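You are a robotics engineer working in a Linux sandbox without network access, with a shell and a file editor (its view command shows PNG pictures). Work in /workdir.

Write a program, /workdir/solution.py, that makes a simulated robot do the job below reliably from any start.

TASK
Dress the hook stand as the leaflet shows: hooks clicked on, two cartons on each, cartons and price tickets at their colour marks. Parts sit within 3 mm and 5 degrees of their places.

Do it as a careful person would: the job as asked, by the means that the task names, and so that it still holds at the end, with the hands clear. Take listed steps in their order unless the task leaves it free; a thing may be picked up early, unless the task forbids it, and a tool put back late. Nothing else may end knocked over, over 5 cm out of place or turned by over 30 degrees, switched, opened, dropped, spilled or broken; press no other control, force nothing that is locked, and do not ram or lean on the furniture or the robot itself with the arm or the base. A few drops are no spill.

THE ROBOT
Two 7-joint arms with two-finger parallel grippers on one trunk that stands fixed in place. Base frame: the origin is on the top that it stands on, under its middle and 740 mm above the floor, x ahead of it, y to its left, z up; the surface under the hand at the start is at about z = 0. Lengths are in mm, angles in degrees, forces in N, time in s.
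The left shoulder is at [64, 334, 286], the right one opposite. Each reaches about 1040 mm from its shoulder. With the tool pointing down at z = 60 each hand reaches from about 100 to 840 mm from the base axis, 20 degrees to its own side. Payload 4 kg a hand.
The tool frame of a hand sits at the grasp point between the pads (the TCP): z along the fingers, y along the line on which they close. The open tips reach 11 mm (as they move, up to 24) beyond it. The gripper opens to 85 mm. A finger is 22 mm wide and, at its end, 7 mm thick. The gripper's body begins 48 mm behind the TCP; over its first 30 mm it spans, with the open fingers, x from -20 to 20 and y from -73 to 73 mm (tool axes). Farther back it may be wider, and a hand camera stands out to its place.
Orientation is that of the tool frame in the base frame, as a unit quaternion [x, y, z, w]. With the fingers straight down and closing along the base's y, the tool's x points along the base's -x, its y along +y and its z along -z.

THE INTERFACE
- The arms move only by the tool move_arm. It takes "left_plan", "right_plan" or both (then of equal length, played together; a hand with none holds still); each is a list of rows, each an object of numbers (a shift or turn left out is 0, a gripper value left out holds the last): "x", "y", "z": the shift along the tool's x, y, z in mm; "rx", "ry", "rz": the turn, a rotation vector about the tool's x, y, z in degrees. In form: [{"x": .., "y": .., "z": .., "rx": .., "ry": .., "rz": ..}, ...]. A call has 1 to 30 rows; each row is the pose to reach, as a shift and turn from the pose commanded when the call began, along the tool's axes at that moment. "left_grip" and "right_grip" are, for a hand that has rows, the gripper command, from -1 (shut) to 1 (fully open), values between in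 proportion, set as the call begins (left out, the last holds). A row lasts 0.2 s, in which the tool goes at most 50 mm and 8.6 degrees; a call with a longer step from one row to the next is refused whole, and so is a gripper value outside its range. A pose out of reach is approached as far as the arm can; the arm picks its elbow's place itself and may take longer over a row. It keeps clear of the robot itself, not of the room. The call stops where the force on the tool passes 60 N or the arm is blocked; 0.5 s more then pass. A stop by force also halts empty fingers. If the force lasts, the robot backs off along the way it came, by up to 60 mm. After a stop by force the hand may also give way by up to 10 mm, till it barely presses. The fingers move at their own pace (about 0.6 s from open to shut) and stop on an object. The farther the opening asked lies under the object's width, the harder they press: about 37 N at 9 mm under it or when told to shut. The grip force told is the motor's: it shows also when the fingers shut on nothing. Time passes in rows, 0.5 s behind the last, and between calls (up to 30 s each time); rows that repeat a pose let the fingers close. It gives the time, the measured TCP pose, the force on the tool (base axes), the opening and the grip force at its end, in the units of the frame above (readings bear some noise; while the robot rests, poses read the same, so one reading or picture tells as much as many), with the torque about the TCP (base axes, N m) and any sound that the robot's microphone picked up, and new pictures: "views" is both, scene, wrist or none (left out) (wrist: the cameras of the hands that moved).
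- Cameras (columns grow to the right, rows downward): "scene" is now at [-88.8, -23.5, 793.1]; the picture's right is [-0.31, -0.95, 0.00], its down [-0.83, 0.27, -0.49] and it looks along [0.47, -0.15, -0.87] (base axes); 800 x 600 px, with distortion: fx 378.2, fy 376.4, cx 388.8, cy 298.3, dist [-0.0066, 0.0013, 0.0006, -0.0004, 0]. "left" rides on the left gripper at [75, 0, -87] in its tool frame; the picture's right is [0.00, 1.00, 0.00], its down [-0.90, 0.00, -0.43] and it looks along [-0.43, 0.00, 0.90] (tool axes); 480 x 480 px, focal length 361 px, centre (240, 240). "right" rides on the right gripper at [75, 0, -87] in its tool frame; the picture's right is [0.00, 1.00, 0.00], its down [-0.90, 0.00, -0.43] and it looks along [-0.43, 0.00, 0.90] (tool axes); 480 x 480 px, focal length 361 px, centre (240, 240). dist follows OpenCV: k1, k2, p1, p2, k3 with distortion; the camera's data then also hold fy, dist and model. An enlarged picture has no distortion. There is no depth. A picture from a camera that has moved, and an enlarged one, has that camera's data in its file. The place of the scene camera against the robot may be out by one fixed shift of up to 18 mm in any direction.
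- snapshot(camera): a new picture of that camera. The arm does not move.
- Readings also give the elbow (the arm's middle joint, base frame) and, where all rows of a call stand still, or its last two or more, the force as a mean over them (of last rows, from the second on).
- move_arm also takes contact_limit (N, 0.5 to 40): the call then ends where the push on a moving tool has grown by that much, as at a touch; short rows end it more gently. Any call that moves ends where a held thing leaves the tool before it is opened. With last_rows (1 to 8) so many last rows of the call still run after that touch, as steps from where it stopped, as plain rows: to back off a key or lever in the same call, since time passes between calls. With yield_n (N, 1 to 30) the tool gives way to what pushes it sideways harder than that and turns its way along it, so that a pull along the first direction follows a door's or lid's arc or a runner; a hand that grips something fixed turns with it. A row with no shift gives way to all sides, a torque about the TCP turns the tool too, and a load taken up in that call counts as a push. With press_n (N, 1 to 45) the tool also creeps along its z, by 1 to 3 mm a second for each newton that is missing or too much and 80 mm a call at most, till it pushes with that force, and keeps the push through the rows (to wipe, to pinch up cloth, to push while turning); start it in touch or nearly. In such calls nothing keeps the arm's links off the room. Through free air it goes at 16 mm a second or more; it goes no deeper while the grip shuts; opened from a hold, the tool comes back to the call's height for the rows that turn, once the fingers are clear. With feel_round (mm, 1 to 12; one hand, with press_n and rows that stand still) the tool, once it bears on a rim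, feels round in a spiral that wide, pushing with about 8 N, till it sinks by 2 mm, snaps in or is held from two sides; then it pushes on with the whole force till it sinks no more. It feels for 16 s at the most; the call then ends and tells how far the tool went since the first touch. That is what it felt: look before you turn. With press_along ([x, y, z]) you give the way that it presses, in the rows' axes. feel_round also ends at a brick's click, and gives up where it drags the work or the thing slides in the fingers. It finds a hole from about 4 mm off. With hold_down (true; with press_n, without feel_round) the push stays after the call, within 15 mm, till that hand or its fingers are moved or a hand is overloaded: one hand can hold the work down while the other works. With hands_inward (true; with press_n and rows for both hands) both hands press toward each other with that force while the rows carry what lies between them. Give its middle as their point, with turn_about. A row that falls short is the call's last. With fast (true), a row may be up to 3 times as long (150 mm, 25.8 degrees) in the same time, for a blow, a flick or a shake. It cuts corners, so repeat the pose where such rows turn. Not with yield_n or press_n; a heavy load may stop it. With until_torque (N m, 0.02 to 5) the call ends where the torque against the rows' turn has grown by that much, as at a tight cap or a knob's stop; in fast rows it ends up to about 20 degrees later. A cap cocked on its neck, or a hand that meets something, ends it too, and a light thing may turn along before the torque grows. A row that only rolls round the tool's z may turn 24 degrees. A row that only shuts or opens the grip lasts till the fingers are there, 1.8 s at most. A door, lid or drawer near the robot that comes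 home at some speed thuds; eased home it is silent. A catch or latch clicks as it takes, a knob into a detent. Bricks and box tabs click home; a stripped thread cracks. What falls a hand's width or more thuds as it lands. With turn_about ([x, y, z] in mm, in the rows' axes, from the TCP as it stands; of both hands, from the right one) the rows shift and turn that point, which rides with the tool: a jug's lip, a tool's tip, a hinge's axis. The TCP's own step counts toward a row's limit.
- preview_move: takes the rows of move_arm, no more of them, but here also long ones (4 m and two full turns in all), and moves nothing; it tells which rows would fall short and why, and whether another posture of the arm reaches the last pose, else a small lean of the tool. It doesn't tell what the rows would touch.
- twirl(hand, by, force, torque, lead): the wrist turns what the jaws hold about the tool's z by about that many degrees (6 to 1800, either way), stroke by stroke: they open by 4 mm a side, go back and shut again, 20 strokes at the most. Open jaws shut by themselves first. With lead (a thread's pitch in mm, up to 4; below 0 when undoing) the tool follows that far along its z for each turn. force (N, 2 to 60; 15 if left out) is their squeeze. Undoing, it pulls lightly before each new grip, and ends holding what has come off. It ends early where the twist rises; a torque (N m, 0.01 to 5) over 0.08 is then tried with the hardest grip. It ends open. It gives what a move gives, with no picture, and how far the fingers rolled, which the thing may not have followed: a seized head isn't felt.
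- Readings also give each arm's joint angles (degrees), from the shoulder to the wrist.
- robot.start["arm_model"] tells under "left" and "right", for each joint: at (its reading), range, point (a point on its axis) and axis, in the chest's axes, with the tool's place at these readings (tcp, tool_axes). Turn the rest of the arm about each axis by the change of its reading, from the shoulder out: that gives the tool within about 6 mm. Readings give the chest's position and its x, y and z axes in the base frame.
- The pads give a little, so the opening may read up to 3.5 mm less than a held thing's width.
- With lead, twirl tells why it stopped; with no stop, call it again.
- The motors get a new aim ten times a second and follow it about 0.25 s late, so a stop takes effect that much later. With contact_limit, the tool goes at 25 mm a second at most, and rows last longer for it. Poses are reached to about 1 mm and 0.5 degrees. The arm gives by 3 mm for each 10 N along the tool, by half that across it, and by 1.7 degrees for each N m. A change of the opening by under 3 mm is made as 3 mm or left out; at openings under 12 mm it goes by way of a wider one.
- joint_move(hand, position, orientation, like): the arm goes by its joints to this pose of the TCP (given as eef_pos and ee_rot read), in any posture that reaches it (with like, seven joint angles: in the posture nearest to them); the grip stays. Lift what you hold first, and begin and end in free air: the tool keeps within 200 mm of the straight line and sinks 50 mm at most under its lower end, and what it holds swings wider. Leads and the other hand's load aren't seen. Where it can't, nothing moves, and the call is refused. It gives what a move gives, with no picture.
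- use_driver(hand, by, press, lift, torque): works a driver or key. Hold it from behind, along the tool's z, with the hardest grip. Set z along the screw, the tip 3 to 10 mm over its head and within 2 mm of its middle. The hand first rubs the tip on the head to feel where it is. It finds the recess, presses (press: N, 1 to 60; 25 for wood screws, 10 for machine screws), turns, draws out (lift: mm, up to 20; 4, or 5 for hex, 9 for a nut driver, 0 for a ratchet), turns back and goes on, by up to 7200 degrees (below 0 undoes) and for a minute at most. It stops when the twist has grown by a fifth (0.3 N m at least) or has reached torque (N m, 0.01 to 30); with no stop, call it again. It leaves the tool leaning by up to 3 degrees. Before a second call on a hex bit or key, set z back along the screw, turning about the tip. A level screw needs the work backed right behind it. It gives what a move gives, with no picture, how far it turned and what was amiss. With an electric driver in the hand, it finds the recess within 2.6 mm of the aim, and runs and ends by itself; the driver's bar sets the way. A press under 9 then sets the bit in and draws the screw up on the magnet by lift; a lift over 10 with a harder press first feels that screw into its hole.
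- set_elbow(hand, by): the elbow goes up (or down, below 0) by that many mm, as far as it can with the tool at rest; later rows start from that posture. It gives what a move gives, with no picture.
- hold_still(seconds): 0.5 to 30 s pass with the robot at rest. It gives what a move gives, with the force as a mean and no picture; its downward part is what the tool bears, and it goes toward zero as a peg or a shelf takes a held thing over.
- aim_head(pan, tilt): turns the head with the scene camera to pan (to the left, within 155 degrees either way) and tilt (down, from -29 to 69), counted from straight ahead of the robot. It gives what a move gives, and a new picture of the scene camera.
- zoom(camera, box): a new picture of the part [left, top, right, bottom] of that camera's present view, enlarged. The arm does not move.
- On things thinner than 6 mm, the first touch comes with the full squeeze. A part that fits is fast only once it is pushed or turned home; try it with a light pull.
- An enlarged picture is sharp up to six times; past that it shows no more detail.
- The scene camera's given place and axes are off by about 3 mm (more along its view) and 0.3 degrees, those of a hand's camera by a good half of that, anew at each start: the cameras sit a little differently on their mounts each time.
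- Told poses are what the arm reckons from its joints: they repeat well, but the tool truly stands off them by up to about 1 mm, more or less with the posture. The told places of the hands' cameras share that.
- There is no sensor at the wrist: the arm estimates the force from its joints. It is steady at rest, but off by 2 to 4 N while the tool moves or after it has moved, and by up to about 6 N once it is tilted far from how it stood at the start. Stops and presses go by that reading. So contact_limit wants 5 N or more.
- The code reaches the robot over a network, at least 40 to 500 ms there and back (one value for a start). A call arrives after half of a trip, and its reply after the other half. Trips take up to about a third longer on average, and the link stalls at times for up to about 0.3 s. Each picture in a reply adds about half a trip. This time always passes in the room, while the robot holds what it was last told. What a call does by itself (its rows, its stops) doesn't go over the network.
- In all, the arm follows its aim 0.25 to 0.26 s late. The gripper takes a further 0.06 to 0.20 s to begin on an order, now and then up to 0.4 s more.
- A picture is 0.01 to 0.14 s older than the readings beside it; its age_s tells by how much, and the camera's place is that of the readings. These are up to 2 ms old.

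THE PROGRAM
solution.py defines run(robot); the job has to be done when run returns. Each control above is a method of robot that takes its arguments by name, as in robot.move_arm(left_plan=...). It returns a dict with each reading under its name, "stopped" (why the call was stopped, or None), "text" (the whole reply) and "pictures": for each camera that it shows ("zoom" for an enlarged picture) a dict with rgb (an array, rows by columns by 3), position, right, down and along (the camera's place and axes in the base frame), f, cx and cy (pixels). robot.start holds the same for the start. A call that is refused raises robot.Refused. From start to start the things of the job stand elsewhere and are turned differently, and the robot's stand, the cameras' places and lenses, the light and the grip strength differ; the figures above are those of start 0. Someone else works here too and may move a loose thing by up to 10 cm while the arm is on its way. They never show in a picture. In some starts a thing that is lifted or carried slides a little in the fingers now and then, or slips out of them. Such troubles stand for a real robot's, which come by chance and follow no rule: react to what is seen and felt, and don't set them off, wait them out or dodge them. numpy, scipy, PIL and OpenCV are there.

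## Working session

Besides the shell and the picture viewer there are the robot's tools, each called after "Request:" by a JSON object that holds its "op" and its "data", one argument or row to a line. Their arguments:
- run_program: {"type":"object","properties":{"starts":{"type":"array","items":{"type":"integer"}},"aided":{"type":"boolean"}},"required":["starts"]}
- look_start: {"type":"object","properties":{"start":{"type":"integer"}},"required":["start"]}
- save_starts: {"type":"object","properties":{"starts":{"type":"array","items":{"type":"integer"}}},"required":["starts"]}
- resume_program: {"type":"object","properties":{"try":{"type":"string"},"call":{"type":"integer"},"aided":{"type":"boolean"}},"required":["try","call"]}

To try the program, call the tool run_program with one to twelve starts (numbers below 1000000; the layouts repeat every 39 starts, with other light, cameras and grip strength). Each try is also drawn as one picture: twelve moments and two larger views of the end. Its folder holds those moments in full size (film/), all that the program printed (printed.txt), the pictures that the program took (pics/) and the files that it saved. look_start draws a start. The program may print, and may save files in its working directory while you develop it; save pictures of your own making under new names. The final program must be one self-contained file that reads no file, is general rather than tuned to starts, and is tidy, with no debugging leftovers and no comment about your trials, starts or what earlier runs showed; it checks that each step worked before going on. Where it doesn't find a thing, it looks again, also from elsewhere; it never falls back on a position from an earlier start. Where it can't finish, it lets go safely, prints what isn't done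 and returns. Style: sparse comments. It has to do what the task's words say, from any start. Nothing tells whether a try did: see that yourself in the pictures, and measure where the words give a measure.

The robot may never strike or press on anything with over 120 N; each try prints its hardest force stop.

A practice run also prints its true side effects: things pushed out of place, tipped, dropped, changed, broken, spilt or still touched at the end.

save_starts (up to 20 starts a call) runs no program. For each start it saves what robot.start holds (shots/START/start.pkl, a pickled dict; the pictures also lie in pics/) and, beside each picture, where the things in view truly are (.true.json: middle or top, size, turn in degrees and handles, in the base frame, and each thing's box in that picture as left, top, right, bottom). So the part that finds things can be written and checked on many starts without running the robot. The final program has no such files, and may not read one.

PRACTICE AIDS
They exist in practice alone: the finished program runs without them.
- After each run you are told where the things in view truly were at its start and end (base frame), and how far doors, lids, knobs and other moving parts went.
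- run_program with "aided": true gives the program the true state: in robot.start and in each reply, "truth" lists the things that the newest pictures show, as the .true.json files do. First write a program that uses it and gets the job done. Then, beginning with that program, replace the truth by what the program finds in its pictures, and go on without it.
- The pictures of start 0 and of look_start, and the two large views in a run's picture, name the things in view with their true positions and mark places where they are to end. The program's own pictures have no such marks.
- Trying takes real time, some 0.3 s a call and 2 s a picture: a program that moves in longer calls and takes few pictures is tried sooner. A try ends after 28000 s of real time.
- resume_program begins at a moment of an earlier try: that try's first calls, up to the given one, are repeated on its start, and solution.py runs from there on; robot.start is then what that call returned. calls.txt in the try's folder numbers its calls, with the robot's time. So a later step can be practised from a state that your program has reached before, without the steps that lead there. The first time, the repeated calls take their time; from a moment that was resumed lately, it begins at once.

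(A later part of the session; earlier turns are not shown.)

```bash
cd /workdir && cat src/b_sight.py src/c_arm.py
```

```text
# ---------------------------------------------------------------- seeing

# Each paint's wedge in log-chroma, counted from the table's colour: direction, where it begins, narrowness.
HUES = {"red": (2, 0.18, 1.2), "green": (-150, 0.14, 0.75), "blue": (122, 0.36, 1.2), "yellow": (-80, 0.28, 1.2)}
GAMMA = 2.2
PRINT_STROKE = 4.0
FAINT_EDGE = 0.02
NOTHING = Boxes([])
CORNERS = np.array(list(itertools.product((-1, 1), repeat=3)), float)
Fit = namedtuple("Fit", "X support seen fill")


def ramp(value, low, high):
    return np.clip((value - low) / (high - low), 0, 1)


def camera_of(picture):
    axes = np.stack([picture["right"], picture["down"], picture["along"]], 1)
    return frame(picture["position"], Rotation.from_matrix(axes).as_matrix())


def twist(d):
    return frame(d[:3], Rotation.from_rotvec(d[3:6], degrees=True).as_matrix())


def doubled(v):
    """Directions with their angles doubled, so that their sense doesn't count."""
    return np.stack([v[..., 0] ** 2 - v[..., 1] ** 2, 2 * v[..., 0] * v[..., 1]], -1)


def sample(image, uv):
    flat = (uv.reshape(len(uv), -1, 2) - 0.5).astype(np.float32)
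    return cv2.remap(image, flat, None, cv2.INTER_LINEAR).reshape(uv.shape[:-1] + image.shape[2:])


class View:
    """A picture with its camera's pose, the paints in it and the hand that hides part of it."""

    def __init__(self, picture, camera, balance=None, hand=np.zeros((0, 4))):
        self.camera, self.hand = camera, hand
        self.focal = np.array([picture["f"], picture.get("fy", picture["f"])], float)
        self.centre = np.array([picture["cx"], picture["cy"]], float)
        self.rgb = picture["rgb"].astype(np.float32)
        if picture.get("dist") is not None:
            K = np.array([[self.focal[0], 0, self.centre[0]], [0, self.focal[1], self.centre[1]], [0, 0, 1]])
            self.rgb = cv2.undistort(self.rgb, K, np.array(picture["dist"], float))
        self.size = np.array(self.rgb.shape[1::-1])
        r, g, b = cv2.split(np.log(cv2.GaussianBlur(self.rgb, (0, 0), 0.8) + 4))
        tones = np.dstack([r - g, b - g, g])
        self.balance = self.table_tone(tones) if balance is None else balance
        self.u, self.v, self.light = cv2.split(tones - self.balance)
        self.paints = {}

    def table_tone(self, tones):
        """The commonest tone on the top round the robot."""
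        rows, columns = np.mgrid[0:self.size[1]:4, 0:self.size[0]:4].reshape(2, -1)
        x, y, _ = self.ground(np.stack([columns, rows], 1)).T
        tones = tones[rows, columns]
        tones = tones[(np.abs(x - 150) < 300) & (np.abs(y) < 800) & (tones[:, 2] > math.log(60))]
        counts, us, vs = np.histogram2d(tones[:, 0], tones[:, 1], bins=100, range=[[-1, 1], [-1, 1]])
        i, j = np.unravel_index(cv2.GaussianBlur(counts, (0, 0), 1).argmax(), counts.shape)
        near = np.hypot(tones[:, 0] - us[i] - 0.01, tones[:, 1] - vs[j] - 0.01) < 0.05
        return np.median(tones[near], axis=0)

    def toward(self, angle):
        c, s = math.cos(math.radians(angle)), math.sin(math.radians(angle))
        return self.u * c + self.v * s, np.abs(self.v * c - self.u * s)

    def paint(self, name):
        if name not in self.paints:
            if name in HUES:
                direction, start, narrowness = HUES[name]
                along, across = self.toward(direction)
                share = ramp(along - narrowness * across, start - 0.1, start + 0.06)
            elif name == "stand":
                share = 1 - self.paint("table")
            else:
                along, across = self.toward(112)
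                if name == "table":
                    share = ramp(along, 0.08, 0.04) * ramp(along, -0.24, -0.16) * ramp(across, 0.09, 0.05)
                else:
                    share = ramp(along, 0.04, 0.09) * ramp(along, 0.4, 0.3) * ramp(across, 0.13, 0.08)
                share = share * ramp(self.light, -1.5, -1.1)
            self.paints[name] = share.astype(np.float32)
        return self.paints[name]

    def body(self, paint):
        """What may be a thing of this paint; at a glancing angle blue looks grey."""
        return np.maximum(self.paint(paint), 0.7 * self.paint("metal")) if paint == "blue" else self.paint(paint)

    def grain(self):
        """Which way the picture's edges run. Bright metal takes on any colour, so it is known by this."""
        image = cv2.GaussianBlur(np.log(self.rgb + 25), (0, 0), 0.7)
        du, dv = (cv2.Sobel(image, cv2.CV_32F, *order, scale=1 / 8) for order in ((1, 0), (0, 1)))
        field = doubled(np.stack([dv, -du], -1)).mean(2)
        return field / (np.linalg.norm(field, axis=2, keepdims=True) + FAINT_EDGE ** 2)

    @property
    def eye(self):
        return self.camera[:3, 3]

    def project(self, points):
        local = (points - self.eye) @ self.camera[:3, :3]
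        depth = np.maximum(local[..., 2], 1.0)
        return self.centre + self.focal * local[..., :2] / depth[..., None], depth

    def ground(self, uv, z=0.0):
        flat = (uv - self.centre) / self.focal
        ray = flat @ self.camera[:3, :2].T + self.camera[:3, 2]
        return self.eye + ray * ((z - self.eye[2]) / np.minimum(ray[..., 2:], -1e-3))

    def shows(self, points, blocks=NOTHING, border=6):
        """Which points lie in the picture with neither the hand nor a block before them."""
        uv, depth = self.project(points)
        ok = np.all((uv > border) & (uv < self.size - border), axis=1) & (depth > 20)
        ok[ok] = ~blocks.crossed(self.eye, points[ok], 0.995, -0.4)
        way, balls = points[ok] - self.eye, self.hand[:, :3] - self.eye
        nearest = np.clip(balls @ unit(way).T, 0, np.linalg.norm(way, axis=1))
        miss = (balls ** 2).sum(1)[:, None] - 2 * nearest * (balls @ unit(way).T) + nearest ** 2
        ok[ok] = ~(miss < (self.hand[:, 3:] + 0.6) ** 2).any(0)
        return ok

    def outline(self, boxes):
        """Polygons in the picture that together cover these boxes."""
        projected = (self.project(carry(F, CORNERS * half)) for F, half in boxes)
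        return [cv2.convexHull(uv.astype(np.float32))[:, 0] for uv, depth in projected if depth.min() > 20]

    def mask(self, polygons, corner=(0, 0), size=None):
        image = np.zeros(tuple((self.size if size is None else size)[::-1]), np.uint8)
        for polygon in polygons:
            cv2.fillPoly(image, [np.int32(np.clip(polygon - corner - 0.5, -9000, 9000) * 16)], 1, shift=4)
        return image

    def contour(self, shape, X, blocks=None):
        """Points on the shape's edges that face the camera (with `blocks`: and aren't hidden), the way across
        each edge, and whether it is a crease."""
        eye = carry(inv(X), self.eye)
        sight = unit(shape.points - eye)
        facing = [(face * sight).sum(1) < -0.04 for face in (shape.face_a, shape.face_b)]
        aside = unit(np.cross(shape.along, sight))
        corner, crease = shape.face_a + shape.face_b, facing[0] & facing[1]
        aside *= np.sign(shape.side + (corner * aside).sum(1))[:, None]
        keep = (facing[0] | facing[1] | (shape.side != 0)) & (np.abs((shape.along * sight).sum(1)) < 0.95)
        keep[keep] = ~shape.drawn.crossed(eye, shape.points[keep], 0.997, -0.3)
        if blocks is not None:
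            keep[keep] = self.shows(carry(X, shape.points[keep]), blocks)
        points = shape.points + shape.radius[:, None] * (np.where(crease[:, None], unit(corner), aside) - corner)
        P, along = carry(X, points[keep]), shape.along[keep] @ X[:3, :3].T
        uv = self.project(P)[0]
        return P, aside[keep] @ X[:3, :3].T, crease[keep], uv, unit(self.project(P + along)[0] - uv)

    def edges(self, shape, X, paint, reach, blocks, alike=NOTHING):
        """For each visible point on the shape's edges, the picture's edges within `reach` mm across it.
        Outer edges are those with neither the shape itself nor a thing of like paint behind them."""
        P, aside, crease, uv, tangent = self.contour(shape, X, blocks)
        if len(P) < 4:
            return None
        outer = ~crease & ~Boxes(shape.drawn.at(X)).crossed(self.eye, P + 1.2 * aside, 9.0)
        backed = alike.crossed(self.eye, P + 2 * aside, 9.0)
        normal = tangent[:, ::-1] * (-1, 1)
        scale = ((self.project(P + aside)[0] - uv) * normal).sum(1)
        normal, scale = normal * np.sign(scale)[:, None], np.abs(scale)
        n = math.ceil(2 * (reach * np.median(scale) + 1)) + 5
        steps = np.arange(-n, n + 1) / 2
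        taps = uv[:, None] + steps[:, None] * normal[:, None]
        colour = sum(sample(self.rgb, taps + t * tangent[:, None]) for t in (-1.3, 0, 1.3)) / 3
        colour = colour.mean((1, 2), keepdims=True).clip(20) ** (1 - GAMMA) * colour ** GAMMA / GAMMA
        slope = np.sqrt(((colour[:, 6:-2] - colour[:, 2:-6]) ** 2).mean(2))
        table = sample(self.paint("table"), taps)
        onto_table = table[:, 8:] * (1 - table[:, :-8])
        if paint in HUES:
            own, body = sample(self.paint(paint), taps), sample(self.body(paint), taps)
            tint = sample(self.toward(HUES[paint][0])[0], taps).clip(0.01)
            fades = np.maximum(1 - own[:, 8:], ramp(tint[:, 8:] / tint[:, :-8], 0.75, 0.45))
            leaves = np.max([own[:, :-8] * fades, body[:, :-8] - body[:, 8:], 0.7 * onto_table], axis=0)
            lettering = sample(self.paint(paint), taps + (PRINT_STROKE * scale[:, None] * normal)[:, None])[:, 4:-4]
            leaves *= 1 - 0.8 * lettering * ~backed[:, None]
            within = 0.5 * body[:, :-8] * body[:, 8:]
            gate = np.maximum(leaves * outer[:, None], within * (backed | ~outer)[:, None])
        else:
            gate = np.where(outer[:, None], 0.5 * (1 - table[:, :-8] * table[:, 8:] * 0.6 + onto_table), 0.5)
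            outer |= paint == "stand"
        left, middle, right = slope[:, :-2], slope[:, 1:-1], slope[:, 2:]
        strength = ((middle > left) & (middle >= right)) * ramp(middle, 3, 7) * middle / (middle + 10) * gate[:, 1:-1]
        offset = steps[5:-5] + 0.25 * np.clip((right - left) / np.maximum(2 * middle - left - right, 1e-3), -1, 1)
        best = np.argsort(-strength, axis=1)[:, :5]
        offset, strength = (np.take_along_axis(a, best, 1) for a in (offset, strength))
        return P, aside, offset / scale[:, None], strength, np.hypot(0.35 / scale, 0.25 + 0.5 * crease), outer & ~backed

    def fill(self, shape, X, paint, blocks):
        """Own paint less bare table over the shape's visible faces; for metal, how well the edges run along its own."""
        if paint == "metal":
            *_, uv, tangent = self.contour(shape, X, blocks)
            return (sample(self.grain, uv) * doubled(tangent)).sum(1) if len(uv) else np.zeros(0)
        points = carry(X, shape.inner)
        points = points[self.shows(points, blocks)]
        if not len(points):
            return np.zeros(0)
        uv = self.project(points)[0]
        return sample(self.body(paint), uv) - sample(self.paint("table"), uv)


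def levers(F, points, ways):
    """How far the points go along their ways for each mm and degree of a twist in the frame F."""
    return np.hstack([ways @ F[:3, :3], np.radians(np.cross(points - F[:3, 3], ways) @ F[:3, :3])])


def fit(shape, paint, X, views, spread, reach=5.0, about=None, blocks=NOTHING, alike=NOTHING, mount=None):
    """The pose near X (within `spread`, as a twist in the frame `about`) that lays the shape's edges on
    those in the views. With `mount`, the spread of the camera's seat, the views' cameras are set right too."""
    F = pose(*carry(X, shape.middle), heading(X)) if about is None else about
    prior = 1 / np.array([*spread, *(mount or ())], float) ** 2
    total, start, cameras = np.zeros(len(prior)), X, [view.camera for view in views]
    while True:
        found = [(view, view.edges(shape, X, paint, max(reach, 2.0), blocks, alike)) for view in views]
        found = [(view, e) for view, e in found if e is not None]
        if not found:
            return Fit(X, 0.0, 0, 0.0)
        offset, strength, noise, outer = (np.concatenate([e[i] for _, e in found]) for i in range(2, 6))
        if reach < 0.6:
            break
        J = np.vstack([np.hstack([levers(F, *e[:2])] + [-levers(view.camera, *e[:2])] * bool(mount))
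                       for view, e in found])
        share = min(1.0, 40 * len(found) / len(J))
        step = np.zeros(len(prior))
        for width in (0.8, 0.7, 0.6, 0.5, 0.45):
            sigma = np.hypot(width * reach, noise)
            pull = strength * np.exp(-0.5 * ((offset - (J @ step)[:, None]) / sigma[:, None]) ** 2)
            mass = pull.sum(1)
            weight = share * mass / (mass + 0.25) / np.hypot(0.25 * reach, noise) ** 2
            target = (pull * offset).sum(1) / (mass + 1e-9)
            step = np.linalg.solve(J.T @ (J * weight[:, None]) + np.diag(prior), J.T @ (weight * target) - prior * total)
        total += step
        X = F @ twist(total) @ inv(F) @ start
        if mount:
            for view, camera in zip(views, cameras):
                view.camera = camera @ twist(total[6:])
        reach *= 0.55
    met = ((strength > 0.2) & (np.abs(offset) < 0.4 + 2 * noise[:, None])).any(1)
    fill = np.concatenate([view.fill(shape, X, paint, blocks) for view, _ in found])
    return Fit(X, met[outer].sum() / max(outer.sum(), 8), int(outer.sum()), fill.mean() if len(fill) else 0.0)


def paint_stencil(shape, X, view, slack):
    """The silhouette and, counting against, a ring round it; with the place of its corner in the picture."""
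    polygons = view.outline(shape.drawn.at(X))
    corners = np.vstack(polygons)
    low = np.floor(corners.min(0)).astype(int) - 3 * slack - 1
    inside = view.mask(polygons, low, np.ceil(corners.max(0)).astype(int) + 3 * slack + 2 - low)
    ring = cv2.dilate(inside, disc(3 * slack)) - cv2.dilate(inside, disc(slack))
    return np.dstack([inside / max(inside.sum(), 1), ring / -max(float(ring.sum()), 1)]), low


def grain_stencil(shape, X, view, _):
    *_, uv, tangent = view.contour(shape, X)
    low, pixels = uv.min(0).astype(int), uv.astype(int)
    stencil = np.zeros((*(pixels.max(0) - low + 1)[::-1], 2))
    np.add.at(stencil, tuple((pixels - low).T[::-1]), doubled(tangent) / len(uv))
    return stencil, low


def disc(radius):
    return cv2.getStructuringElement(cv2.MORPH_ELLIPSE, (2 * radius + 1,) * 2)


def match(shape, paint, view, poses, radius, hidden=0.0, count=3):
    """Slide each pose's stencil over the picture, up to `radius` mm each way; the best poses first."""
    scale = view.focal[0] / view.project(carry(poses[0], shape.middle))[1]
    slack, span = max(1, round(2.2 * scale)), int(radius * scale) + 1
    if paint == "metal":
        make, evidence = grain_stencil, cv2.GaussianBlur(view.grain * np.atleast_3d(np.float32(1 - hidden)), (0, 0), 0.8 * scale)
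    else:
        body = (view.body(paint) - view.paint("table")) * (1 - hidden)
        make = paint_stencil
        evidence = np.dstack([0.3 * body + 0.7 * cv2.dilate(body, disc(slack)), view.paint(paint) * (1 - hidden)])
    results = []
    for X in poses:
        if view.project(carry(X, shape.hull))[1].min() < 80:
            continue
        stencil, low = make(shape, X, view, slack)
        window = cv2.warpAffine(evidence, np.float32([[1, 0, span - low[0]], [0, 1, span - low[1]]]),
                                tuple(n + 2 * span for n in stencil.shape[1::-1]), flags=cv2.INTER_NEAREST)
        _, score, _, at = cv2.minMaxLoc(cv2.matchTemplate(window, stencil.astype(np.float32), cv2.TM_CCORR))
        middle = carry(X, shape.middle)
        results.append((score, moved(X, view.ground(view.project(middle)[0] + at - span, middle[2]) - middle)))
    best = []
    for score, X in sorted(results, key=lambda r: -r[0]):
        if len(best) < count and all(shape.differs(X, other) > 14 for _, other in best):
            best.append((score, X))
    return best


def merit(result):
    return result.support + 0.5 * min(result.fill, 0.7)


def same_print(old, new, face):
    """Whether the print on this box lies on the same pixels in both views."""
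    inside = cv2.erode(old.mask(old.outline([face])), np.ones((13, 13))) > 0
    if inside.sum() < 300:
        return False
    a, b = (np.log(view.rgb.mean(2) + 10) for view in (old, new))
    a, b = (cv2.GaussianBlur(image, (0, 0), 1) - cv2.GaussianBlur(image, (0, 0), 4) for image in (a, b))
    likeness = {shift: np.corrcoef(a[inside], np.roll(b, shift, (0, 1))[inside])[0, 1]
                for shift in itertools.product((0, -1, 1, -3, 3), repeat=2)}
    return max(likeness, key=likeness.get) == (0, 0) and likeness[0, 0] > 0.4


def right_way_up(view, X):
    """The pose of a ticket that lies face up, turned so that the blank strip is at its foot."""
    strips = (carry(X, list(itertools.product([1.5], range(-20, 21), range(z, z + 8)))) for z in (4, 27))
    foot, head = (sample(view.rgb, view.project(strip)[0]).mean(1).std() for strip in strips)
    return X @ pose(z=38, roll=180) if foot > head else X
# ---------------------------------------------------------------- moving

def paced(way, step, reach, turn=8.0):
    """The way cut into equal rows, its first pose left out."""
    swings = np.abs(np.diff(np.unwrap(reach.solve(np.array(way))[0][:, 0], period=360)))
    costs = [max(d / step, a / turn, s / turn, 1e-6) for (d, a), s in zip(map(apart, way, way[1:]), swings)]
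    marks = np.concatenate([[0], np.cumsum(costs)])
    places = np.interp(np.linspace(0, marks[-1], math.ceil(marks[-1]) + 1)[1:], marks, range(len(way)))
    return [between(way[int(s)], way[min(int(s) + 1, len(way) - 1)], s % 1) for s in places]


class Arm:
    """Sends one arm its rows, keeps track of its tool and takes its pictures."""

    def __init__(self, robot, side):
        self.robot, self.side = robot, side
        self.reach = Reach(robot.start["arm_model"][side], np.array(robot.start["chest position"]))
        self.seats, self.trim, self.mount, self.view = [], np.eye(4), CAMERA, None
        self.heard = ""
        self.take_in(robot.start)
        self.aim = self.tool

    def take_in(self, reply):
        self.reply = reply
        self.tool = frame(self.read("eef_pos"), Rotation.from_quat(self.read("ee_rot")).as_matrix())
        self.gap = float(self.read("finger_gap"))

    def read(self, name):
        return np.array(self.reply[f"{self.side}_{name}"], float)

    def call(self, control, **arguments):
        try:
            self.take_in(getattr(self.robot, control)(**arguments))
        except self.robot.Refused as refusal:
            raise Trouble(str(refusal)) from refusal
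        self.heard += "".join(text for text in self.reply["text"].splitlines() if text.startswith("heard"))
        self.aim = self.tool

    def holding(self):
        return self.read("finger_force") > 4 and self.gap > 1.2

    def develop(self):
        """The camera's place is told more finely than the tool's, so the tool is taken from it."""
        picture = self.reply["pictures"][self.side]
        camera = camera_of(picture)
        seat = inv(CAMERA) @ inv(self.tool) @ camera
        self.seats.append([*seat[:3, 3], *Rotation.from_matrix(seat[:3, :3]).as_rotvec(degrees=True)])
        self.mount = CAMERA @ twist(np.mean(self.seats, axis=0)) @ self.trim
        camera = camera @ self.trim
        self.aim = self.tool = camera @ inv(self.mount)
        self.view = View(picture, camera, self.view and self.view.balance, self.fingers_at(self.tool, self.gap))
        return self.view

    @staticmethod
    def fingers_at(tool, gap):
        balls = hand_balls(round(gap, 1))
        balls = balls[balls[:, 2] > -90]
        return np.column_stack([carry(tool, balls[:, :3]), balls[:, 3]])

    def foresee(self, tool):
        """The geometry of the view that the camera would have there."""
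        view = copy.copy(self.view)
        view.camera, view.hand = tool @ self.mount, self.fingers_at(tool, FULL_GAP)
        return view

    def go(self, *legs, step=45.0, opening=None, look=False, touch=None):
        """Go along the legs, each a pose or a way. Tells whether a touch of `touch` N ended the move."""
        rows = []
        for leg in legs:
            last = rows[-1] if rows else self.aim
            rows += rows[-1:] + paced([last, *np.reshape(leg, (-1, 4, 4))], step, self.reach)
        rows += rows[-1:] * (look and touch is None)
        calls = math.ceil(len(rows) / 30)
        for n, chunk in enumerate(np.array_split(np.array(rows), calls), 1):
            order = {f"{self.side}_plan": [self.row(M) for M in chunk]}
            if opening is not None:
                order[f"{self.side}_grip"] = float(np.clip(2 * opening / FULL_GAP - 1, -1, 1))
            if touch is not None:
                order["contact_limit"] = touch
            if look and n == calls:
                order["views"] = "wrist"
            self.call("move_arm", **order)
            stopped = self.reply["stopped"]
            if stopped and touch is not None and "as was asked" in stopped:
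                return True
            if stopped:
                raise Trouble(stopped)
            self.aim = chunk[-1]
        if look:
            self.develop()
        return False

    def row(self, M):
        step = inv(self.aim) @ M
        values = [*step[:3, 3], *Rotation.from_matrix(step[:3, :3]).as_rotvec(degrees=True)]
        return dict(zip(("x", "y", "z", "rx", "ry", "rz"), map(float, values)))

    def fingers(self, opening):
        self.go(self.aim, opening=opening)

    def fold(self, M):
        """Go by the joints to this pose, with the elbow up; where that is refused, again from nearer by."""
        goal = dict(position=M[:3, 3].tolist(), orientation=Rotation.from_matrix(M[:3, :3]).as_quat().tolist(),
                    like=self.reach.solve(M)[0][0].tolist())
        for _ in range(4):
            with contextlib.suppress(Trouble):
                return self.call("joint_move", hand=self.side, **goal)
            self.go(moved(self.tool, (M - self.tool)[:3, 3] / 4))
        raise Trouble(f"the {self.side} arm can't change its posture")

    def sag(self):
        """How far the elbow stands from its highest place."""
        return np.linalg.norm(self.reach.solve(self.tool)[2][0] - self.read("elbow"))

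    def is_wound_up(self):
        return np.abs(self.read("joint angles") - self.reach.solve(self.tool)[0]).max() > 90

    def straighten(self):
        """Back to the posture for which moves are planned."""
        if self.sag() > 70:
            self.call("set_elbow", hand=self.side, by=200)
        if self.is_wound_up():
            self.go(raised(self.tool, max(10.0, HIGH - self.tool[2, 3])))
            self.fold(self.reach.home)

    def wait(self):
        self.call("hold_still", seconds=1.0)
```

```bash
cd /workdir && cat src/d_world.py
```

```text
# ---------------------------------------------------------------- what stands where

CELL = 20.0
GRID = np.stack(np.meshgrid(np.arange(-700, 900, CELL), np.arange(-1300, 1300, CELL), [0.0], indexing="ij"), -1)[:, :, 0]
CELLS = GRID.reshape(-1, 3)
RESTING, TIPPED, LEANING = (5, 5, 0.7, 0.5, 0.5, 8), (5, 5, 0.7, 0.5, 12, 8), (6, 6, 5, 8, 8, 8)
HEAD_POLE = [box((-50, 50), (-48, 48), (0, 90)), box((-110, 82), (-30, 30), (80, 120)),
             box((-110, 22), (-25, 25), (115, 850))]


class Part:
    """X is its pose if known; `on_stand` the same against the stand that bears it; `job` is set once it sits right."""

    def __init__(self, shape, paint):
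        self.shape, self.paint = shape, paint
        self.X = self.on_stand = self.job = self.last_seen = None
        self.range, self.spread = math.inf, RESTING

    def forget(self):
        self.last_seen = self.last_seen if self.X is None else self.middle
        self.X = self.on_stand = self.job = None

    @property
    def middle(self):
        return carry(self.X, self.shape.middle)

    def boxes(self):
        return self.shape.solid.at(self.X) + pocket(self.shape, self.X)


def pocket(shape, X):
    """The rack's pocket round the foot of a ticket that stands in it."""
    racked = shape is TICKET and X[2, 2] > 0.9 and abs(X[2, 3] - RACK_FLOOR) < 2.5
    return POCKET.at(level(X @ pose(z=4.5), X[2, 3])) if racked else []


def askew(shape, X):
    """How freely a part may lie that doesn't stand square; a racked ticket can only tip in its pocket."""
    return TIPPED if pocket(shape, X) else LEANING


def lies_flat(shape, X):
    return shape is TICKET and X[2, 0] > 0.8


def find_stand(view, spots, blocks=NOTHING):
    """The stand, in any turn, with its middle near one of these spots."""
    hits = []
    for spot in spots:
        poses = [pose(*spot, 0, yaw) @ pose(-STAND.middle[0]) for yaw in range(0, 360, 15)]
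        hits += match(STAND, "stand", view, poses, 70, count=2)
    hits = sorted(hits, key=lambda hit: -hit[0])[:8]
    fits = [fit(STAND, "stand", X, [view], (30, 30, 6, 0.3, 0.3, 12), 20, blocks=blocks) for _, X in hits]
    return max(fits, key=merit, default=Fit(None, 0.0, 0, 0.0))


class World:
    def __init__(self, stand, own_base, other_base):
        self.stand = stand
        self.parts = [Part(HOOK, "metal") for _ in STATIONS]
        self.parts += [Part(shape, colour) for shape in (CARTON, CARTON, TICKET) for colour in COLOURS]
        self.own_base = [box((-48, 48), (-48, 48), (0, 345), pose(*own_base[:2]))]
        self.robot = HEAD_POLE + [box((-48, 48), (-48, 48), (0, 170), pose(*other_base[:2])),
                                  box((-130, 55), (-95, 95), (170, 800), pose(*other_base[:2]))]
        self.bare = np.zeros(GRID.shape[:2], np.uint8)
        self.unsearched = np.ones(len(CELLS))
        self.top, self.room, self.strangers, self.hints, self.colours = None, [], [], [], ()

    def known(self, without=()):
        return [part for part in self.parts if part.X is not None and part not in without]

    def things(self, without=()):
        return [b for part in self.known(without) for b in part.boxes()]

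    def obstacles(self, without=()):
        fixed = self.robot + self.own_base + self.room + self.strangers
        return Boxes(STAND.solid.at(self.stand) + self.things(without) + fixed)

    def screens(self, without=()):
        """What may stand between a camera and a part."""
        seen = [b for part in self.known(without) for b in part.shape.drawn.at(part.X) + pocket(part.shape, part.X)]
        return seen + STAND.solid.at(self.stand) + HEAD_POLE + self.own_base

    def alike(self, part):
        """What else has this part's paint."""
        boxes = [b for other in self.known([part]) if other.paint == part.paint for b in other.shape.drawn.at(other.X)]
        return Boxes(boxes + [mark for mark, colour in zip(Boxes(MARKS).at(self.stand), self.colours) if colour == part.paint])

    def set_stand(self, S):
        self.stand = S
        for part in self.parts:
            if part.on_stand is not None:
                part.X = S @ part.on_stand

    def marks(self, views, S):
        """For each station, how much of each colour its mark shows, summed over the points in view; and their number."""
        shown, count = np.zeros((len(STATIONS), len(COLOURS))), np.zeros(len(STATIONS))
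        blocks = Boxes(self.things() + STAND.solid.at(S))
        for view, (i, (F, half)) in itertools.product(views, enumerate(MARKS)):
            points = carry(S @ F, [(x * half[0], y * half[1], 1) for x in (-0.5, 0.5) for y in np.linspace(-0.85, 0.85, 7)])
            uv = view.project(points[view.shows(points, blocks)])[0]
            if len(uv):
                shown[i] += [sample(view.paint(colour), uv).sum() for colour in COLOURS]
                count[i] += len(uv)
        return shown, count

    def depth_on_top(self, points):
        """How far inside the top's outline the points lie."""
        low, high = self.top
        return np.minimum(points[..., :2] - low, high - points[..., :2]).min(-1)

    def chart(self, view):
        """Note where this view shows bare table; from that, the top's outline and what else stands on it."""
        self.unsearched[self.in_sight(view)] *= 0.1
        uv, depth = view.project(CELLS)
        paint = cv2.blur(view.paint("table") * ramp(view.light, -0.9, -0.6), (7, 7))
        bare = view.shows(CELLS) & (depth < 1100) & (sample(paint, uv) > 0.93)
        self.bare |= bare.reshape(self.bare.shape)
        _, labels, stats, _ = cv2.connectedComponentsWithStats(
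            cv2.morphologyEx(self.bare, cv2.MORPH_OPEN, np.ones((3, 3))), connectivity=4)
        top = np.isin(labels, 1 + np.flatnonzero(stats[1:, cv2.CC_STAT_AREA] > 60))
        rows, columns = np.flatnonzero(top.sum(1) > 14), np.flatnonzero(top.sum(0) > 5)
        if not len(rows) or not len(columns):
            return
        low, high = GRID[rows[0], columns[0], :2] - CELL / 2, GRID[rows[-1], columns[-1], :2] + CELL / 2
        self.top = low, high
        far, tall = 3000, (-100, 2000)
        self.room = [box((-far, low[0]), (-far, far), tall), box((-far, far), (-far, low[1] - 170), tall),
                     box((-far, far), (high[1] + 170, far), tall)]
        unseen = (self.depth_on_top(GRID) > 0) & (self.bare == 0)
        explained = Boxes(STAND.solid.at(self.stand) + self.things() + self.robot + self.own_base)
        unseen &= ~explained.crossed(np.array([0, 0, 1e6]), CELLS, 1.0, 25.0).reshape(unseen.shape)
        unseen = cv2.morphologyEx(np.uint8(unseen), cv2.MORPH_OPEN, np.ones((5, 5)))
        unseen = cv2.morphologyEx(unseen, cv2.MORPH_CLOSE, np.ones((7, 7)))
        self.strangers = []
        for x, row in zip(GRID[:, 0, 0], unseen):
            ends = GRID[0, :, 1][np.flatnonzero(np.diff(row, prepend=0))].reshape(-1, 2) - CELL / 2
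            self.strangers += [box((x - CELL / 2, x + CELL / 2), ys, (0, 280)) for ys in ends]

    def in_sight(self, view, spots=CELLS + (0, 0, 20)):
        """The spots at which this view would show a part well."""
        near = np.linalg.norm(spots - view.eye, axis=1) < 570
        near[near] = view.shows(spots[near], Boxes(self.screens()), 40)
        return near

    def likely(self, parts):
        """How much each cell is worth searching for these parts."""
        worth, spots = np.full(len(CELLS), 0.01), []
        for part in parts:
            spots += [(part.last_seen, 10, 90)] * (part.last_seen is not None)
            worth += self.unsearched / len(parts)
            spots += [(spot, weight, 40) for paint, spot, weight in self.hints if paint == part.paint]
            spots += [(other.middle, 5, 50) for other in self.known()
                      if part.shape is TICKET and pocket(other.shape, other.X)]
        for spot, weight, spread in spots:
            worth += weight * np.exp(-np.linalg.norm((CELLS - spot)[:, :2], axis=1) / spread)
        taken = Boxes(self.robot + self.own_base + self.strangers).crossed(np.array([0, 0, 1e6]), CELLS)
        return worth * (self.depth_on_top(CELLS) > 0) * np.where(taken, 0.3, 1.0)

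    def measure(self, part, X, views, reach=6.0, spread=None):
        blocks = Boxes(self.screens([part]) + pocket(part.shape, X))
        result = fit(part.shape, part.paint, X, views, spread or part.spread, reach, blocks=blocks, alike=self.alike(part))
        if lies_flat(part.shape, result.X) and views[-1].shows(carry(result.X, TICKET.hull), blocks).mean() > 0.7:
            return result._replace(X=right_way_up(views[-1], result.X))
        return result

    def check(self, view, skip=()):
        """Measure anew the loose parts in this view, and forget those that have gone."""
        for part in self.known(skip):
            distance = np.linalg.norm(part.middle - view.eye)
            if part.on_stand is not None or distance > 600 or not view.shows(part.middle[None], border=0)[0]:
                continue
            result = self.measure(part, part.X, [view], 3.0)
            if not is_sound(result, part.shape):
                result = max(result, self.measure(part, part.X, [view], 7.0), key=merit)
            gone = result.fill < (0.15 if part.shape is HOOK else -0.4) or distance < 330 and result.support < 0.4
            if is_sound(result, part.shape):
                if distance < min(part.range + 30, 350) or part.shape.differs(part.X, result.X) > 7:
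                    part.X, part.range = result.X, distance
            elif gone and result.seen > 25 and shows_face(view, part.shape, part.X):
                note("  lost", part.paint, six(part.X), np.round(result[1:], 2))
                part.forget()

    def search(self, views, skip=(), fallen=False):
        """Look in the last view for the parts whose places aren't known; each find must agree with all the views."""
        view = views[-1]
        for paint in (*COLOURS, "metal"):
            wanted = [part for part in self.parts if part.paint == paint and part.X is None and part not in skip]
            any_side = fallen or any(part.last_seen is not None for part in wanted)
            self.hints = [hint for hint in self.hints if hint[0] != paint or not self.in_sight(view, hint[1][None])[0]]
            for spot in self.blobs(view, paint) if wanted else ():
                hidden = self.explained(view, paint)
                if not wanted or sample(hidden, spot[None])[0] > 0.5:
                    continue
                kinds = {part.shape: part for part in wanted}.values()
                found = [(result, part) for part in kinds for result in self.identify(views, part, spot, hidden, any_side)]
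                if not found:
                    self.hints += [(paint, view.ground(spot, 25.0), 1)] * (paint in HUES)
                    continue
                result, part = max(found, key=lambda pair: merit(pair[0]) + 0.06 * (pair[0].X[2, 2] > 0.9))
                middle = carry(result.X, part.shape.middle)
                if any_side and part.shape is not CARTON and parallax(facing(views, part.shape, result.X), middle) < 18:
                    note("  glimpsed", len(part.shape.points), paint, six(result.X), np.round(result[1:], 2))
                    self.hints.append((paint, middle, 60))
                    continue
                part.X, part.range = result.X, np.linalg.norm(middle - view.eye)
                part.spread = RESTING if part.shape.is_level(part.X) else askew(part.shape, part.X)
                wanted.remove(part)
                note("  found", len(part.shape.points), paint, six(part.X), np.round(result[1:], 2))

    def explained(self, view, paint):
        """The pixels that known things account for."""
        boxes = [b for part in self.known() if paint in ("metal", part.paint) for b in part.shape.solid.at(part.X)]
        boxes += Boxes(MARKS).at(self.stand)
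        if paint == "metal":
            boxes += STAND.solid.at(self.stand)[1:] + HEAD_POLE[:2] + self.own_base
        return cv2.dilate(view.mask(view.outline(boxes)), np.ones((7, 7))).astype(np.float32)

    def blobs(self, view, paint):
        """Patches that could be a part of this paint: their middles, the plainest first."""
        free = 1 - self.explained(view, paint)
        if paint == "metal":
            painted = cv2.dilate(sum(view.paint(colour) for colour in COLOURS).clip(0, 1), disc(4))
            sharp = ramp(np.linalg.norm(view.grain, axis=2), 0.6, 0.9) * free * (1 - painted)
            scale = view.focal[0] / view.eye[2]
            density = cv2.GaussianBlur(sharp, (0, 0), 17 * scale)
            peaks = (density == cv2.dilate(density, np.ones((int(50 * scale),) * 2))) & (density > 0.15)
            middles, worth = np.argwhere(peaks)[:, ::-1] + 0.5, density[peaks]
            spots = view.ground(middles, 12.0)
            worth *= view.shows(spots)
        else:
            patches = cv2.morphologyEx(np.uint8(view.paint(paint) * free > 0.5), cv2.MORPH_CLOSE, np.ones((5, 5)))
            _, _, stats, middles = cv2.connectedComponentsWithStats(patches)
            middles = middles[1:] + 0.5
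            spots = view.ground(middles, 25.0)
            area = stats[1:, cv2.CC_STAT_AREA] * (view.project(spots)[1] / view.focal[0]) ** 2
            worth = np.minimum(area, 900) * (area > 130) * (area < 16000)
        distance = np.linalg.norm(spots - view.eye, axis=1)
        worth *= (distance < 650) * (self.depth_on_top(spots) > -30) / distance ** 2
        worth *= np.where(view.shows(spots, border=30), 1, 0.1)
        ranked = (i for i in np.argsort(-worth) if worth[i] > 0)
        return [middles[i] for i in ranked if self.floor(spots[i]) or table_round(view, spots[i], (50, 65)) > 0.2][:8]

    def floor(self, spot):
        x, y, _ = carry(inv(self.stand), spot)
        return PLATE if -35 < x < 135 and abs(y) < 190 else 0.0

    def identify(self, views, part, spot, hidden, fallen):
        """Resting poses in which the part may be the patch at this spot of the last view."""
        view, shape, hits = views[-1], part.shape, []
        floor = self.floor(view.ground(spot, PLATE))
        rests = [raised(rest, floor) for rest in (shape.rests if fallen else shape.rests[:1])]
        if shape is TICKET and not floor and table_round(view, view.ground(spot, 25.0), (12, 24, 34)) < 0.55:
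            rests[0] = raised(rests[0], RACK_FLOOR)
        for rest in rests:
            x, y, _ = view.ground(spot, carry(rest, shape.middle)[2])
            yaws = range(0, 360 // len(shape.twins) if rest[2, 2] > 0.9 else 360, 6 if shape is HOOK else 12)
            hits += match(shape, part.paint, view, [pose(x, y, 0, yaw) @ rest for yaw in yaws], 38, hidden, 2 if fallen else 4)
        for score, X in hits:
            if score < 0.35:
                continue
            X = self.measure(part, X, [view], 3.0 if shape is HOOK else 6.0, RESTING).X
            if facing(views, shape, X):
                near = [v for v in views if np.linalg.norm(v.eye - X[:3, 3]) < 620]
                result = self.measure(part, X, near, 4.0, RESTING)
                if (fallen or pocket(shape, X)) and result.support < 0.85:
                    other = self.measure(part, X, near, 6.0, askew(shape, X))
                    result = other if merit(other) > merit(result) + 0.08 else result
                if is_sound(result, shape):
                    yield result


def facing(views, shape, X):
    """The views that show the whole of a part."""
    return [v for v in views if np.linalg.norm(v.eye - X[:3, 3]) < 620 and v.shows(carry(X, shape.hull)).mean() > 0.85]


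def shows_face(view, shape, X):
    """A ticket can't be measured edge on."""
    return shape is not TICKET or abs(unit(carry(inv(X), view.eye) - shape.middle)[0]) > 0.25


def parallax(views, point):
    rays = unit(np.array([view.eye for view in views]) - point)
    return math.degrees(math.acos(min((rays @ rays.T).min(), 1.0)))


def table_round(view, spot, radii):
    """The share of bare table on these rings round a spot."""
    rings = np.array([pose(*spot[:2], 4, yaw) @ (r, 0, 0, 1) for r in radii for yaw in range(0, 360, 12)])[:, :3]
    rings = rings[view.shows(rings)]
    return sample(view.paint("table"), view.project(rings)[0]).mean() if len(rings) else 0.0


def is_sound(result, shape):
    """Whether a fit is good enough to tell a new find."""
    if shape is HOOK:
        return result.support + result.fill > 1.25 and result.fill > 0.5 and result.seen > 90
    return result.support > 0.62 and merit(result) > 0.92 and result.seen > 40


def is_likely(result, shape):
    """Whether a fit is good enough to confirm a part where it is expected."""
    return result.support > 0.5 and result.fill > (0.45 if shape is HOOK else 0.2)
```

```bash
cd /workdir && cat src/e_plan.py
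```

```text
# ---------------------------------------------------------------- planning

Hold = namedtuple("Hold", "tool width cost")
Job = namedtuple("Job", "name step shape paint goal near")
Descent = namedtuple("Descent", "ease opening way")
Plan = namedtuple("Plan", "worth part X hold descent spot")
LAYER = 100.0
TABLE = box((-3000, 3000), (-3000, 3000), (-100, 0))
RELEASE = {HOOK: 12.0, CARTON: 9.0, TICKET: 9.0}
HOOK_LET_GO = 12.0


def holds(shape, width, centre, depth, leans, best=None, turn=0.0, cost=0.0):
    """Tool poses in a part's frame with the tips `depth` beyond the centre and the camera on either side."""
    balls, found = hand_balls(width + 6), []
    for lean, back in itertools.product(leans, (0, 1)):
        tool = pose(*centre, yaw=turn, pitch=lean, roll=180) @ pose(z=depth - tip_reach(width), yaw=180 * back)
        if shape.solid.clearance(carry(tool, balls[:, :3]), balls[:, 3]) > 1:
            found.append(Hold(tool, width, cost if best is None else cost + abs(lean - best) / 5 + 4 * back))
    return found


def flat_holds(leans, best=None):
    """For a ticket that lies on its face: the fingers' lower corners reach down to what it lies on."""
    found = []
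    for lean in leans:
        sine, cosine = math.sin(math.radians(lean)), math.cos(math.radians(lean))
        z = 19 + min(17 * cosine / 0.6, 14) - 11 * sine * min(cosine / 0.6, 1)
        found += holds(TICKET, 50, (11 * abs(cosine) - 1.7, 0, z), 0, [lean], best, cost=6)
    return found


def loop_holds(leans):
    """For a hook with no room round its clip: by the loop, the fingers' lower corners down on the table."""
    return [hold for s, lean in itertools.product((35, 55), leans)
            for hold in holds(HOOK, 20, carry(LOOP, (s, 0, 11 * abs(math.sin(math.radians(lean))) - WIRE)), 0, [lean - WIRE_SLOPE])]


ROUND = np.arange(-180, 180, 4.0)
FITTING = {HOOK: holds(HOOK, 30, (1.2, 0, 24), 3.7, np.arange(-5, 45, 2.5), 20),
           CARTON: holds(CARTON, 54, (1, 0, 60), 12, np.arange(15, 46, 2.5), 20)
           + holds(CARTON, 54, (3, 0, 54), 6, np.arange(35, 53, 2.5), 45, cost=7),
           TICKET: holds(TICKET, 50, (0, 0, 31), 7.8, np.arange(17.5, 50, 2.5), 30)}
FLAT = flat_holds(np.arange(35, 56, 2.5), 47.5)
ANY = {HOOK: [*holds(HOOK, 30, (0, 0, 20), 4, ROUND), *holds(HOOK, 14.3, (0, 0, 22), 4, ROUND, turn=90),
              *loop_holds((25, 32, 39, 46, -25, -32))],
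       CARTON: [*holds(CARTON, 54, (0, 0, 58), 12, ROUND), *holds(CARTON, 54, (0, 0, 50), 1, ROUND),
                *holds(CARTON, 22, (0, 0, 56), 12, ROUND, turn=90)],
       TICKET: [*holds(TICKET, 50, (0, 0, 31), 7.8, ROUND),
                *(hold for y in (-14, 0, 14) for hold in holds(TICKET, 3, (0, y, 32), 8, ROUND, turn=90))]}
ANY_FLAT = flat_holds(np.arange(40, 126, 5))


def hanging(x, y):
    """A carton that hangs by its eye this far out on a seated hook."""
    top = carry(LOOP, (0, 0, WIRE))[2] + (x - LOOP[0, 3]) * math.tan(math.radians(WIRE_SLOPE))
    return pose(x, y, HOOK_SEAT + top - EYE_TOP)


def jobs_for(colours):
    """The leaflet's steps: each part's goal on the stand, and the pose from which it is fitted."""
    stations = list(zip(STATIONS, colours))
    jobs = [Job(f"hook at the {colour} mark", 0, HOOK, "metal", pose(0, y, HOOK_SEAT), pose(0, y, HOOK_SEAT + 35))
            for y, colour in stations]
    for step, x, row in zip((1, 2), CARTON_X, ("back", "front")):
        jobs += [Job(f"{row} {colour} carton", step, CARTON, colour, hanging(x, y), raised(hanging(HOOK_TIP + 16, y), 3.5))
                 for y, colour in stations]
    return jobs + [Job(f"{colour} ticket", 3, TICKET, colour, pose(SLOT_X, y, PLATE), pose(SLOT_X, y, SLOT_TOP + 9))
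                   for y, colour in stations]


def load_balls(shape, in_hand):
    return np.column_stack([carry(in_hand, shape.hull), np.full(len(shape.hull), 2.0)])


def lowest(tools, balls):
    return (carry(tools, balls[:, :3])[..., 2] - balls[:, 3]).min(-1)


def hover(tool, balls, margin=15.0):
    """The tool straight above this pose, clear of the parts on the table."""
    return raised(tool, max(LAYER + margin - lowest(tool, balls), 50))


def poses_along(way, step=15.0):
    return np.array([way[0], *(M for A, B in zip(way, way[1:]) for M in line(A, B, step))])


class Planner:
    """Finds poses and ways that keep the arm, the hand and its load clear of everything known."""

    def __init__(self, reach, world, without=()):
        self.reach, self.world, self.without = reach, world, without
        self.obstacles = Boxes([*world.obstacles(without), TABLE])
        self.tall = Boxes(HEAD_POLE + world.room + world.strangers + STAND.solid.at(world.stand))

    def gap(self, tools, balls):
        tools = np.reshape(tools, (-1, 4, 4))
        return min(self.obstacles.clearance(carry(tools, balls[:, :3]), balls[:, 3]),
                   self.tall.clearance(self.reach.links(tools), 50.0))

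    def arc(self, A, B, balls, loaded):
        """The lowest clear arc from A to B, above all that may stand on the table;
        if that can be, not close round the shoulder, and with a load not beyond the top."""
        ends = np.array([A, B])
        room = min(2.0, self.reach.room(ends) - 1)
        floor = min(LAYER + 5, lowest(ends, balls).min() - 3)
        inside = min(60.0, self.world.depth_on_top(ends[:, :3, 3]).min()) - 10
        lean = min(-6.0, self.reach.lean(ends) - 4)
        tight = [self.gap(end, balls) - 2 for end in ends]
        options = itertools.product((0, 30, 70, 120, 180, 260), (0, 60, -60, 130, -130, 220, -220))
        best = None
        for rise, bulge in sorted(options, key=lambda o: o[0] + 0.4 * abs(o[1])):
            way = self.reach.arc(A, B, ends[:, 2, 3].max() + rise, 3.0, bulge)
            if self.reach.room(way) < room or lowest(way, balls).min() < floor:
                continue
            away = np.linalg.norm(way[:, None, :3, 3] - ends[:, :3, 3], axis=2)
            margins = np.minimum(20.0, (tight + 0.1 * away).min(1))
            if all(self.gap(M, balls) > margin for M, margin in zip(way, margins)):
                if self.reach.lean(way) > lean and (not loaded or self.world.depth_on_top(way[:, :3, 3]).min() > inside):
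                    return way
                best = way if best is None else best
        return best

    def route(self, A, B, balls, loaded, came_from):
        """One arc from A to B; or else arcs by way of a pose high before the shoulder, or of where the hand came from."""
        arc = functools.cache(lambda i, j: self.arc(stops[i], stops[j], balls, loaded))
        stops = A, B, self.reach.home, came_from, raised(A, 90), raised(B, 90)
        for by in ((), (2,), (3,), (4, 5), (3, 2), (4, 2, 5)):
            pairs = list(zip((0, *by), (*by, 1)))
            if all(self.gap(stops[i], balls) > 10 for i in by) and all(arc(*pair) is not None for pair in pairs):
                return [arc(*pair) for pair in pairs]
        raise Trouble("there is no clear way")

    def descent(self, tool, width, load, extras=(22, 16, 10)):
        """How easily (up to 8; impossible below 1) the hand gets to this pose and takes the load away,
        with the opening and the way out: straight up, or first back along the fingers."""
        best = Descent(-math.inf, 0.0, None)
        snug = min(0.0, self.obstacles.clearance(carry(tool, load[:, :3]), load[:, 3])) - 1.5
        for back, extra in itertools.product((0, 60, 130), extras):
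            balls = hand_balls(min(width + extra, FULL_GAP))
            ease = min(self.reach.room(tool) + 1, 8.0)
            ease = min(ease, self.gap(tool, balls)) if ease > 1 else ease
            if ease < -8:
                break
            if ease <= max(best.ease, 0):
                continue
            way = [tool, raised(tool, 14), raised(tool, 14) @ pose(z=-back)] if back else [tool]
            way.append(hover(way[-1], balls))
            poses = poses_along(way)
            ease = min(ease, self.reach.room(poses) + 1, self.gap(poses, balls))
            ease *= (0.8 + 0.2 * extra / extras[0]) * (0.9 if back else 1)
            if ease > best.ease and self.obstacles.clearance(carry(poses, load[:, :3]), load[:, 3]) > snug:
                best = Descent(ease, width + extra, way)
            if best.ease > 5:
                break
        return best

    def taking(self, shape, X, hold, **how):
        return self.descent(X @ hold.tool, hold.width, load_balls(shape, inv(hold.tool)), **how)

    def gate(self, job, tool):
        """The tool above the job's place, with the part clear of the whole stand."""
        return raised(self.world.stand @ job.near @ tool, RAIL_TOP + 25 - job.near[2, 3])

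    def fitting(self, job, hold):
        """How easily the hand brings a part to its place and lets go."""
        S = self.world.stand
        near, goal = S @ job.near @ hold.tool, raised(S @ job.goal @ hold.tool, HOOK_LET_GO * (job.shape is HOOK))
        way = poses_along([self.gate(job, hold.tool), near, goal], 25)
        room = min(self.reach.room(way), 8.0)
        return room if room < 0 else min(room, 3 * self.gap(way, hand_balls(hold.width + RELEASE[job.shape])))

    def direct(self, part, X, job):
        """The best hold by which a part that lies at X goes straight to its place."""
        shape, best = part.shape, None
        for hold in sorted(FLAT if lies_flat(shape, X) else FITTING[shape], key=lambda h: h.cost):
            if best is not None and best.worth > 24 - hold.cost:
                break
            for Y in (X @ twin for twin in shape.twins):
                descent = self.taking(shape, Y, hold)
                fitting = self.fitting(job, hold) if descent.ease > 2.2 else 0
                worth = 2 * descent.ease + fitting - hold.cost
                if fitting > 2 and (best is None or worth > best.worth):
                    best = Plan(worth, part, Y, hold, descent, None)
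        return best

    def free_spots(self, near):
        """Bare places with room round them, the handiest first."""
        world, cells = self.world, GRID[::2, ::2].reshape(-1, 3)
        bare = cv2.erode(world.bare, np.ones((3, 3)))[::2, ::2].ravel() > 0
        out = np.linalg.norm((cells - self.reach.shoulder)[:, :2], axis=1)
        cells = cells[bare & (world.depth_on_top(cells) > 70) & (out > 250) & (out < 620)]
        things = world.obstacles(self.without)
        cost = [np.linalg.norm(cell - near) / 15 + abs(np.linalg.norm((cell - self.reach.shoulder)[:2]) - 420) / 8
                - things.clearance(cell[None] + (0, 0, 30), 50.0) for cell in cells]
        return cells[np.argsort(cost)[:25]]

    def parking(self, part, hold, rest, spots, job):
        """Where the part, so held, can be set down on this side; if upright, so that it goes on from there to the job."""
        if (rest @ hold.tool)[2, 2] > -0.6:
            return None
        for cell, yaw in itertools.product(spots, (0, 25, -25, 180, 155, -155, 50, -50, 90, -90)):
            Y = pose(*cell, yaw + heading(self.world.stand)) @ rest
            ease = self.taking(part.shape, raised(Y, 8), hold, extras=(14,)).ease
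            if ease > 5 and lowest(Y @ hold.tool, hand_balls(hold.width)) > -1.5:
                onward = self.direct(part, Y, job) if job and rest[2, 2] > 0.9 else None
                if not job or rest[2, 2] < 0.9 or onward is not None and onward.worth > 16:
                    return Y
        return None

    def shifting(self, part, job):
        """A hold by which the part can be set down elsewhere, upright if that can be, and so be taken anew."""
        shape, X = part.shape, part.X
        takes = [(self.taking(shape, X, hold), hold) for hold in (ANY_FLAT if lies_flat(shape, X) else ANY[shape])
                 if (X @ hold.tool)[2, 2] < -0.3]
        takes = sorted((take for take in takes if take[0].ease > 1),
                       key=lambda take: 3 * (X @ take[1].tool)[2, 2] - take[0].ease)
        spots = self.free_spots(part.middle) if takes else ()
        for rest in shape.rests:
            for descent, hold in [take for take in takes if (rest @ take[1].tool)[2, 2] < -0.6][:10]:
                spot = self.parking(part, hold, rest, spots, job)
                if spot is not None:
                    return Plan(2 * descent.ease - (14 if rest[2, 2] > 0.9 else 24), part, X, hold, descent, spot)
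        return None
```

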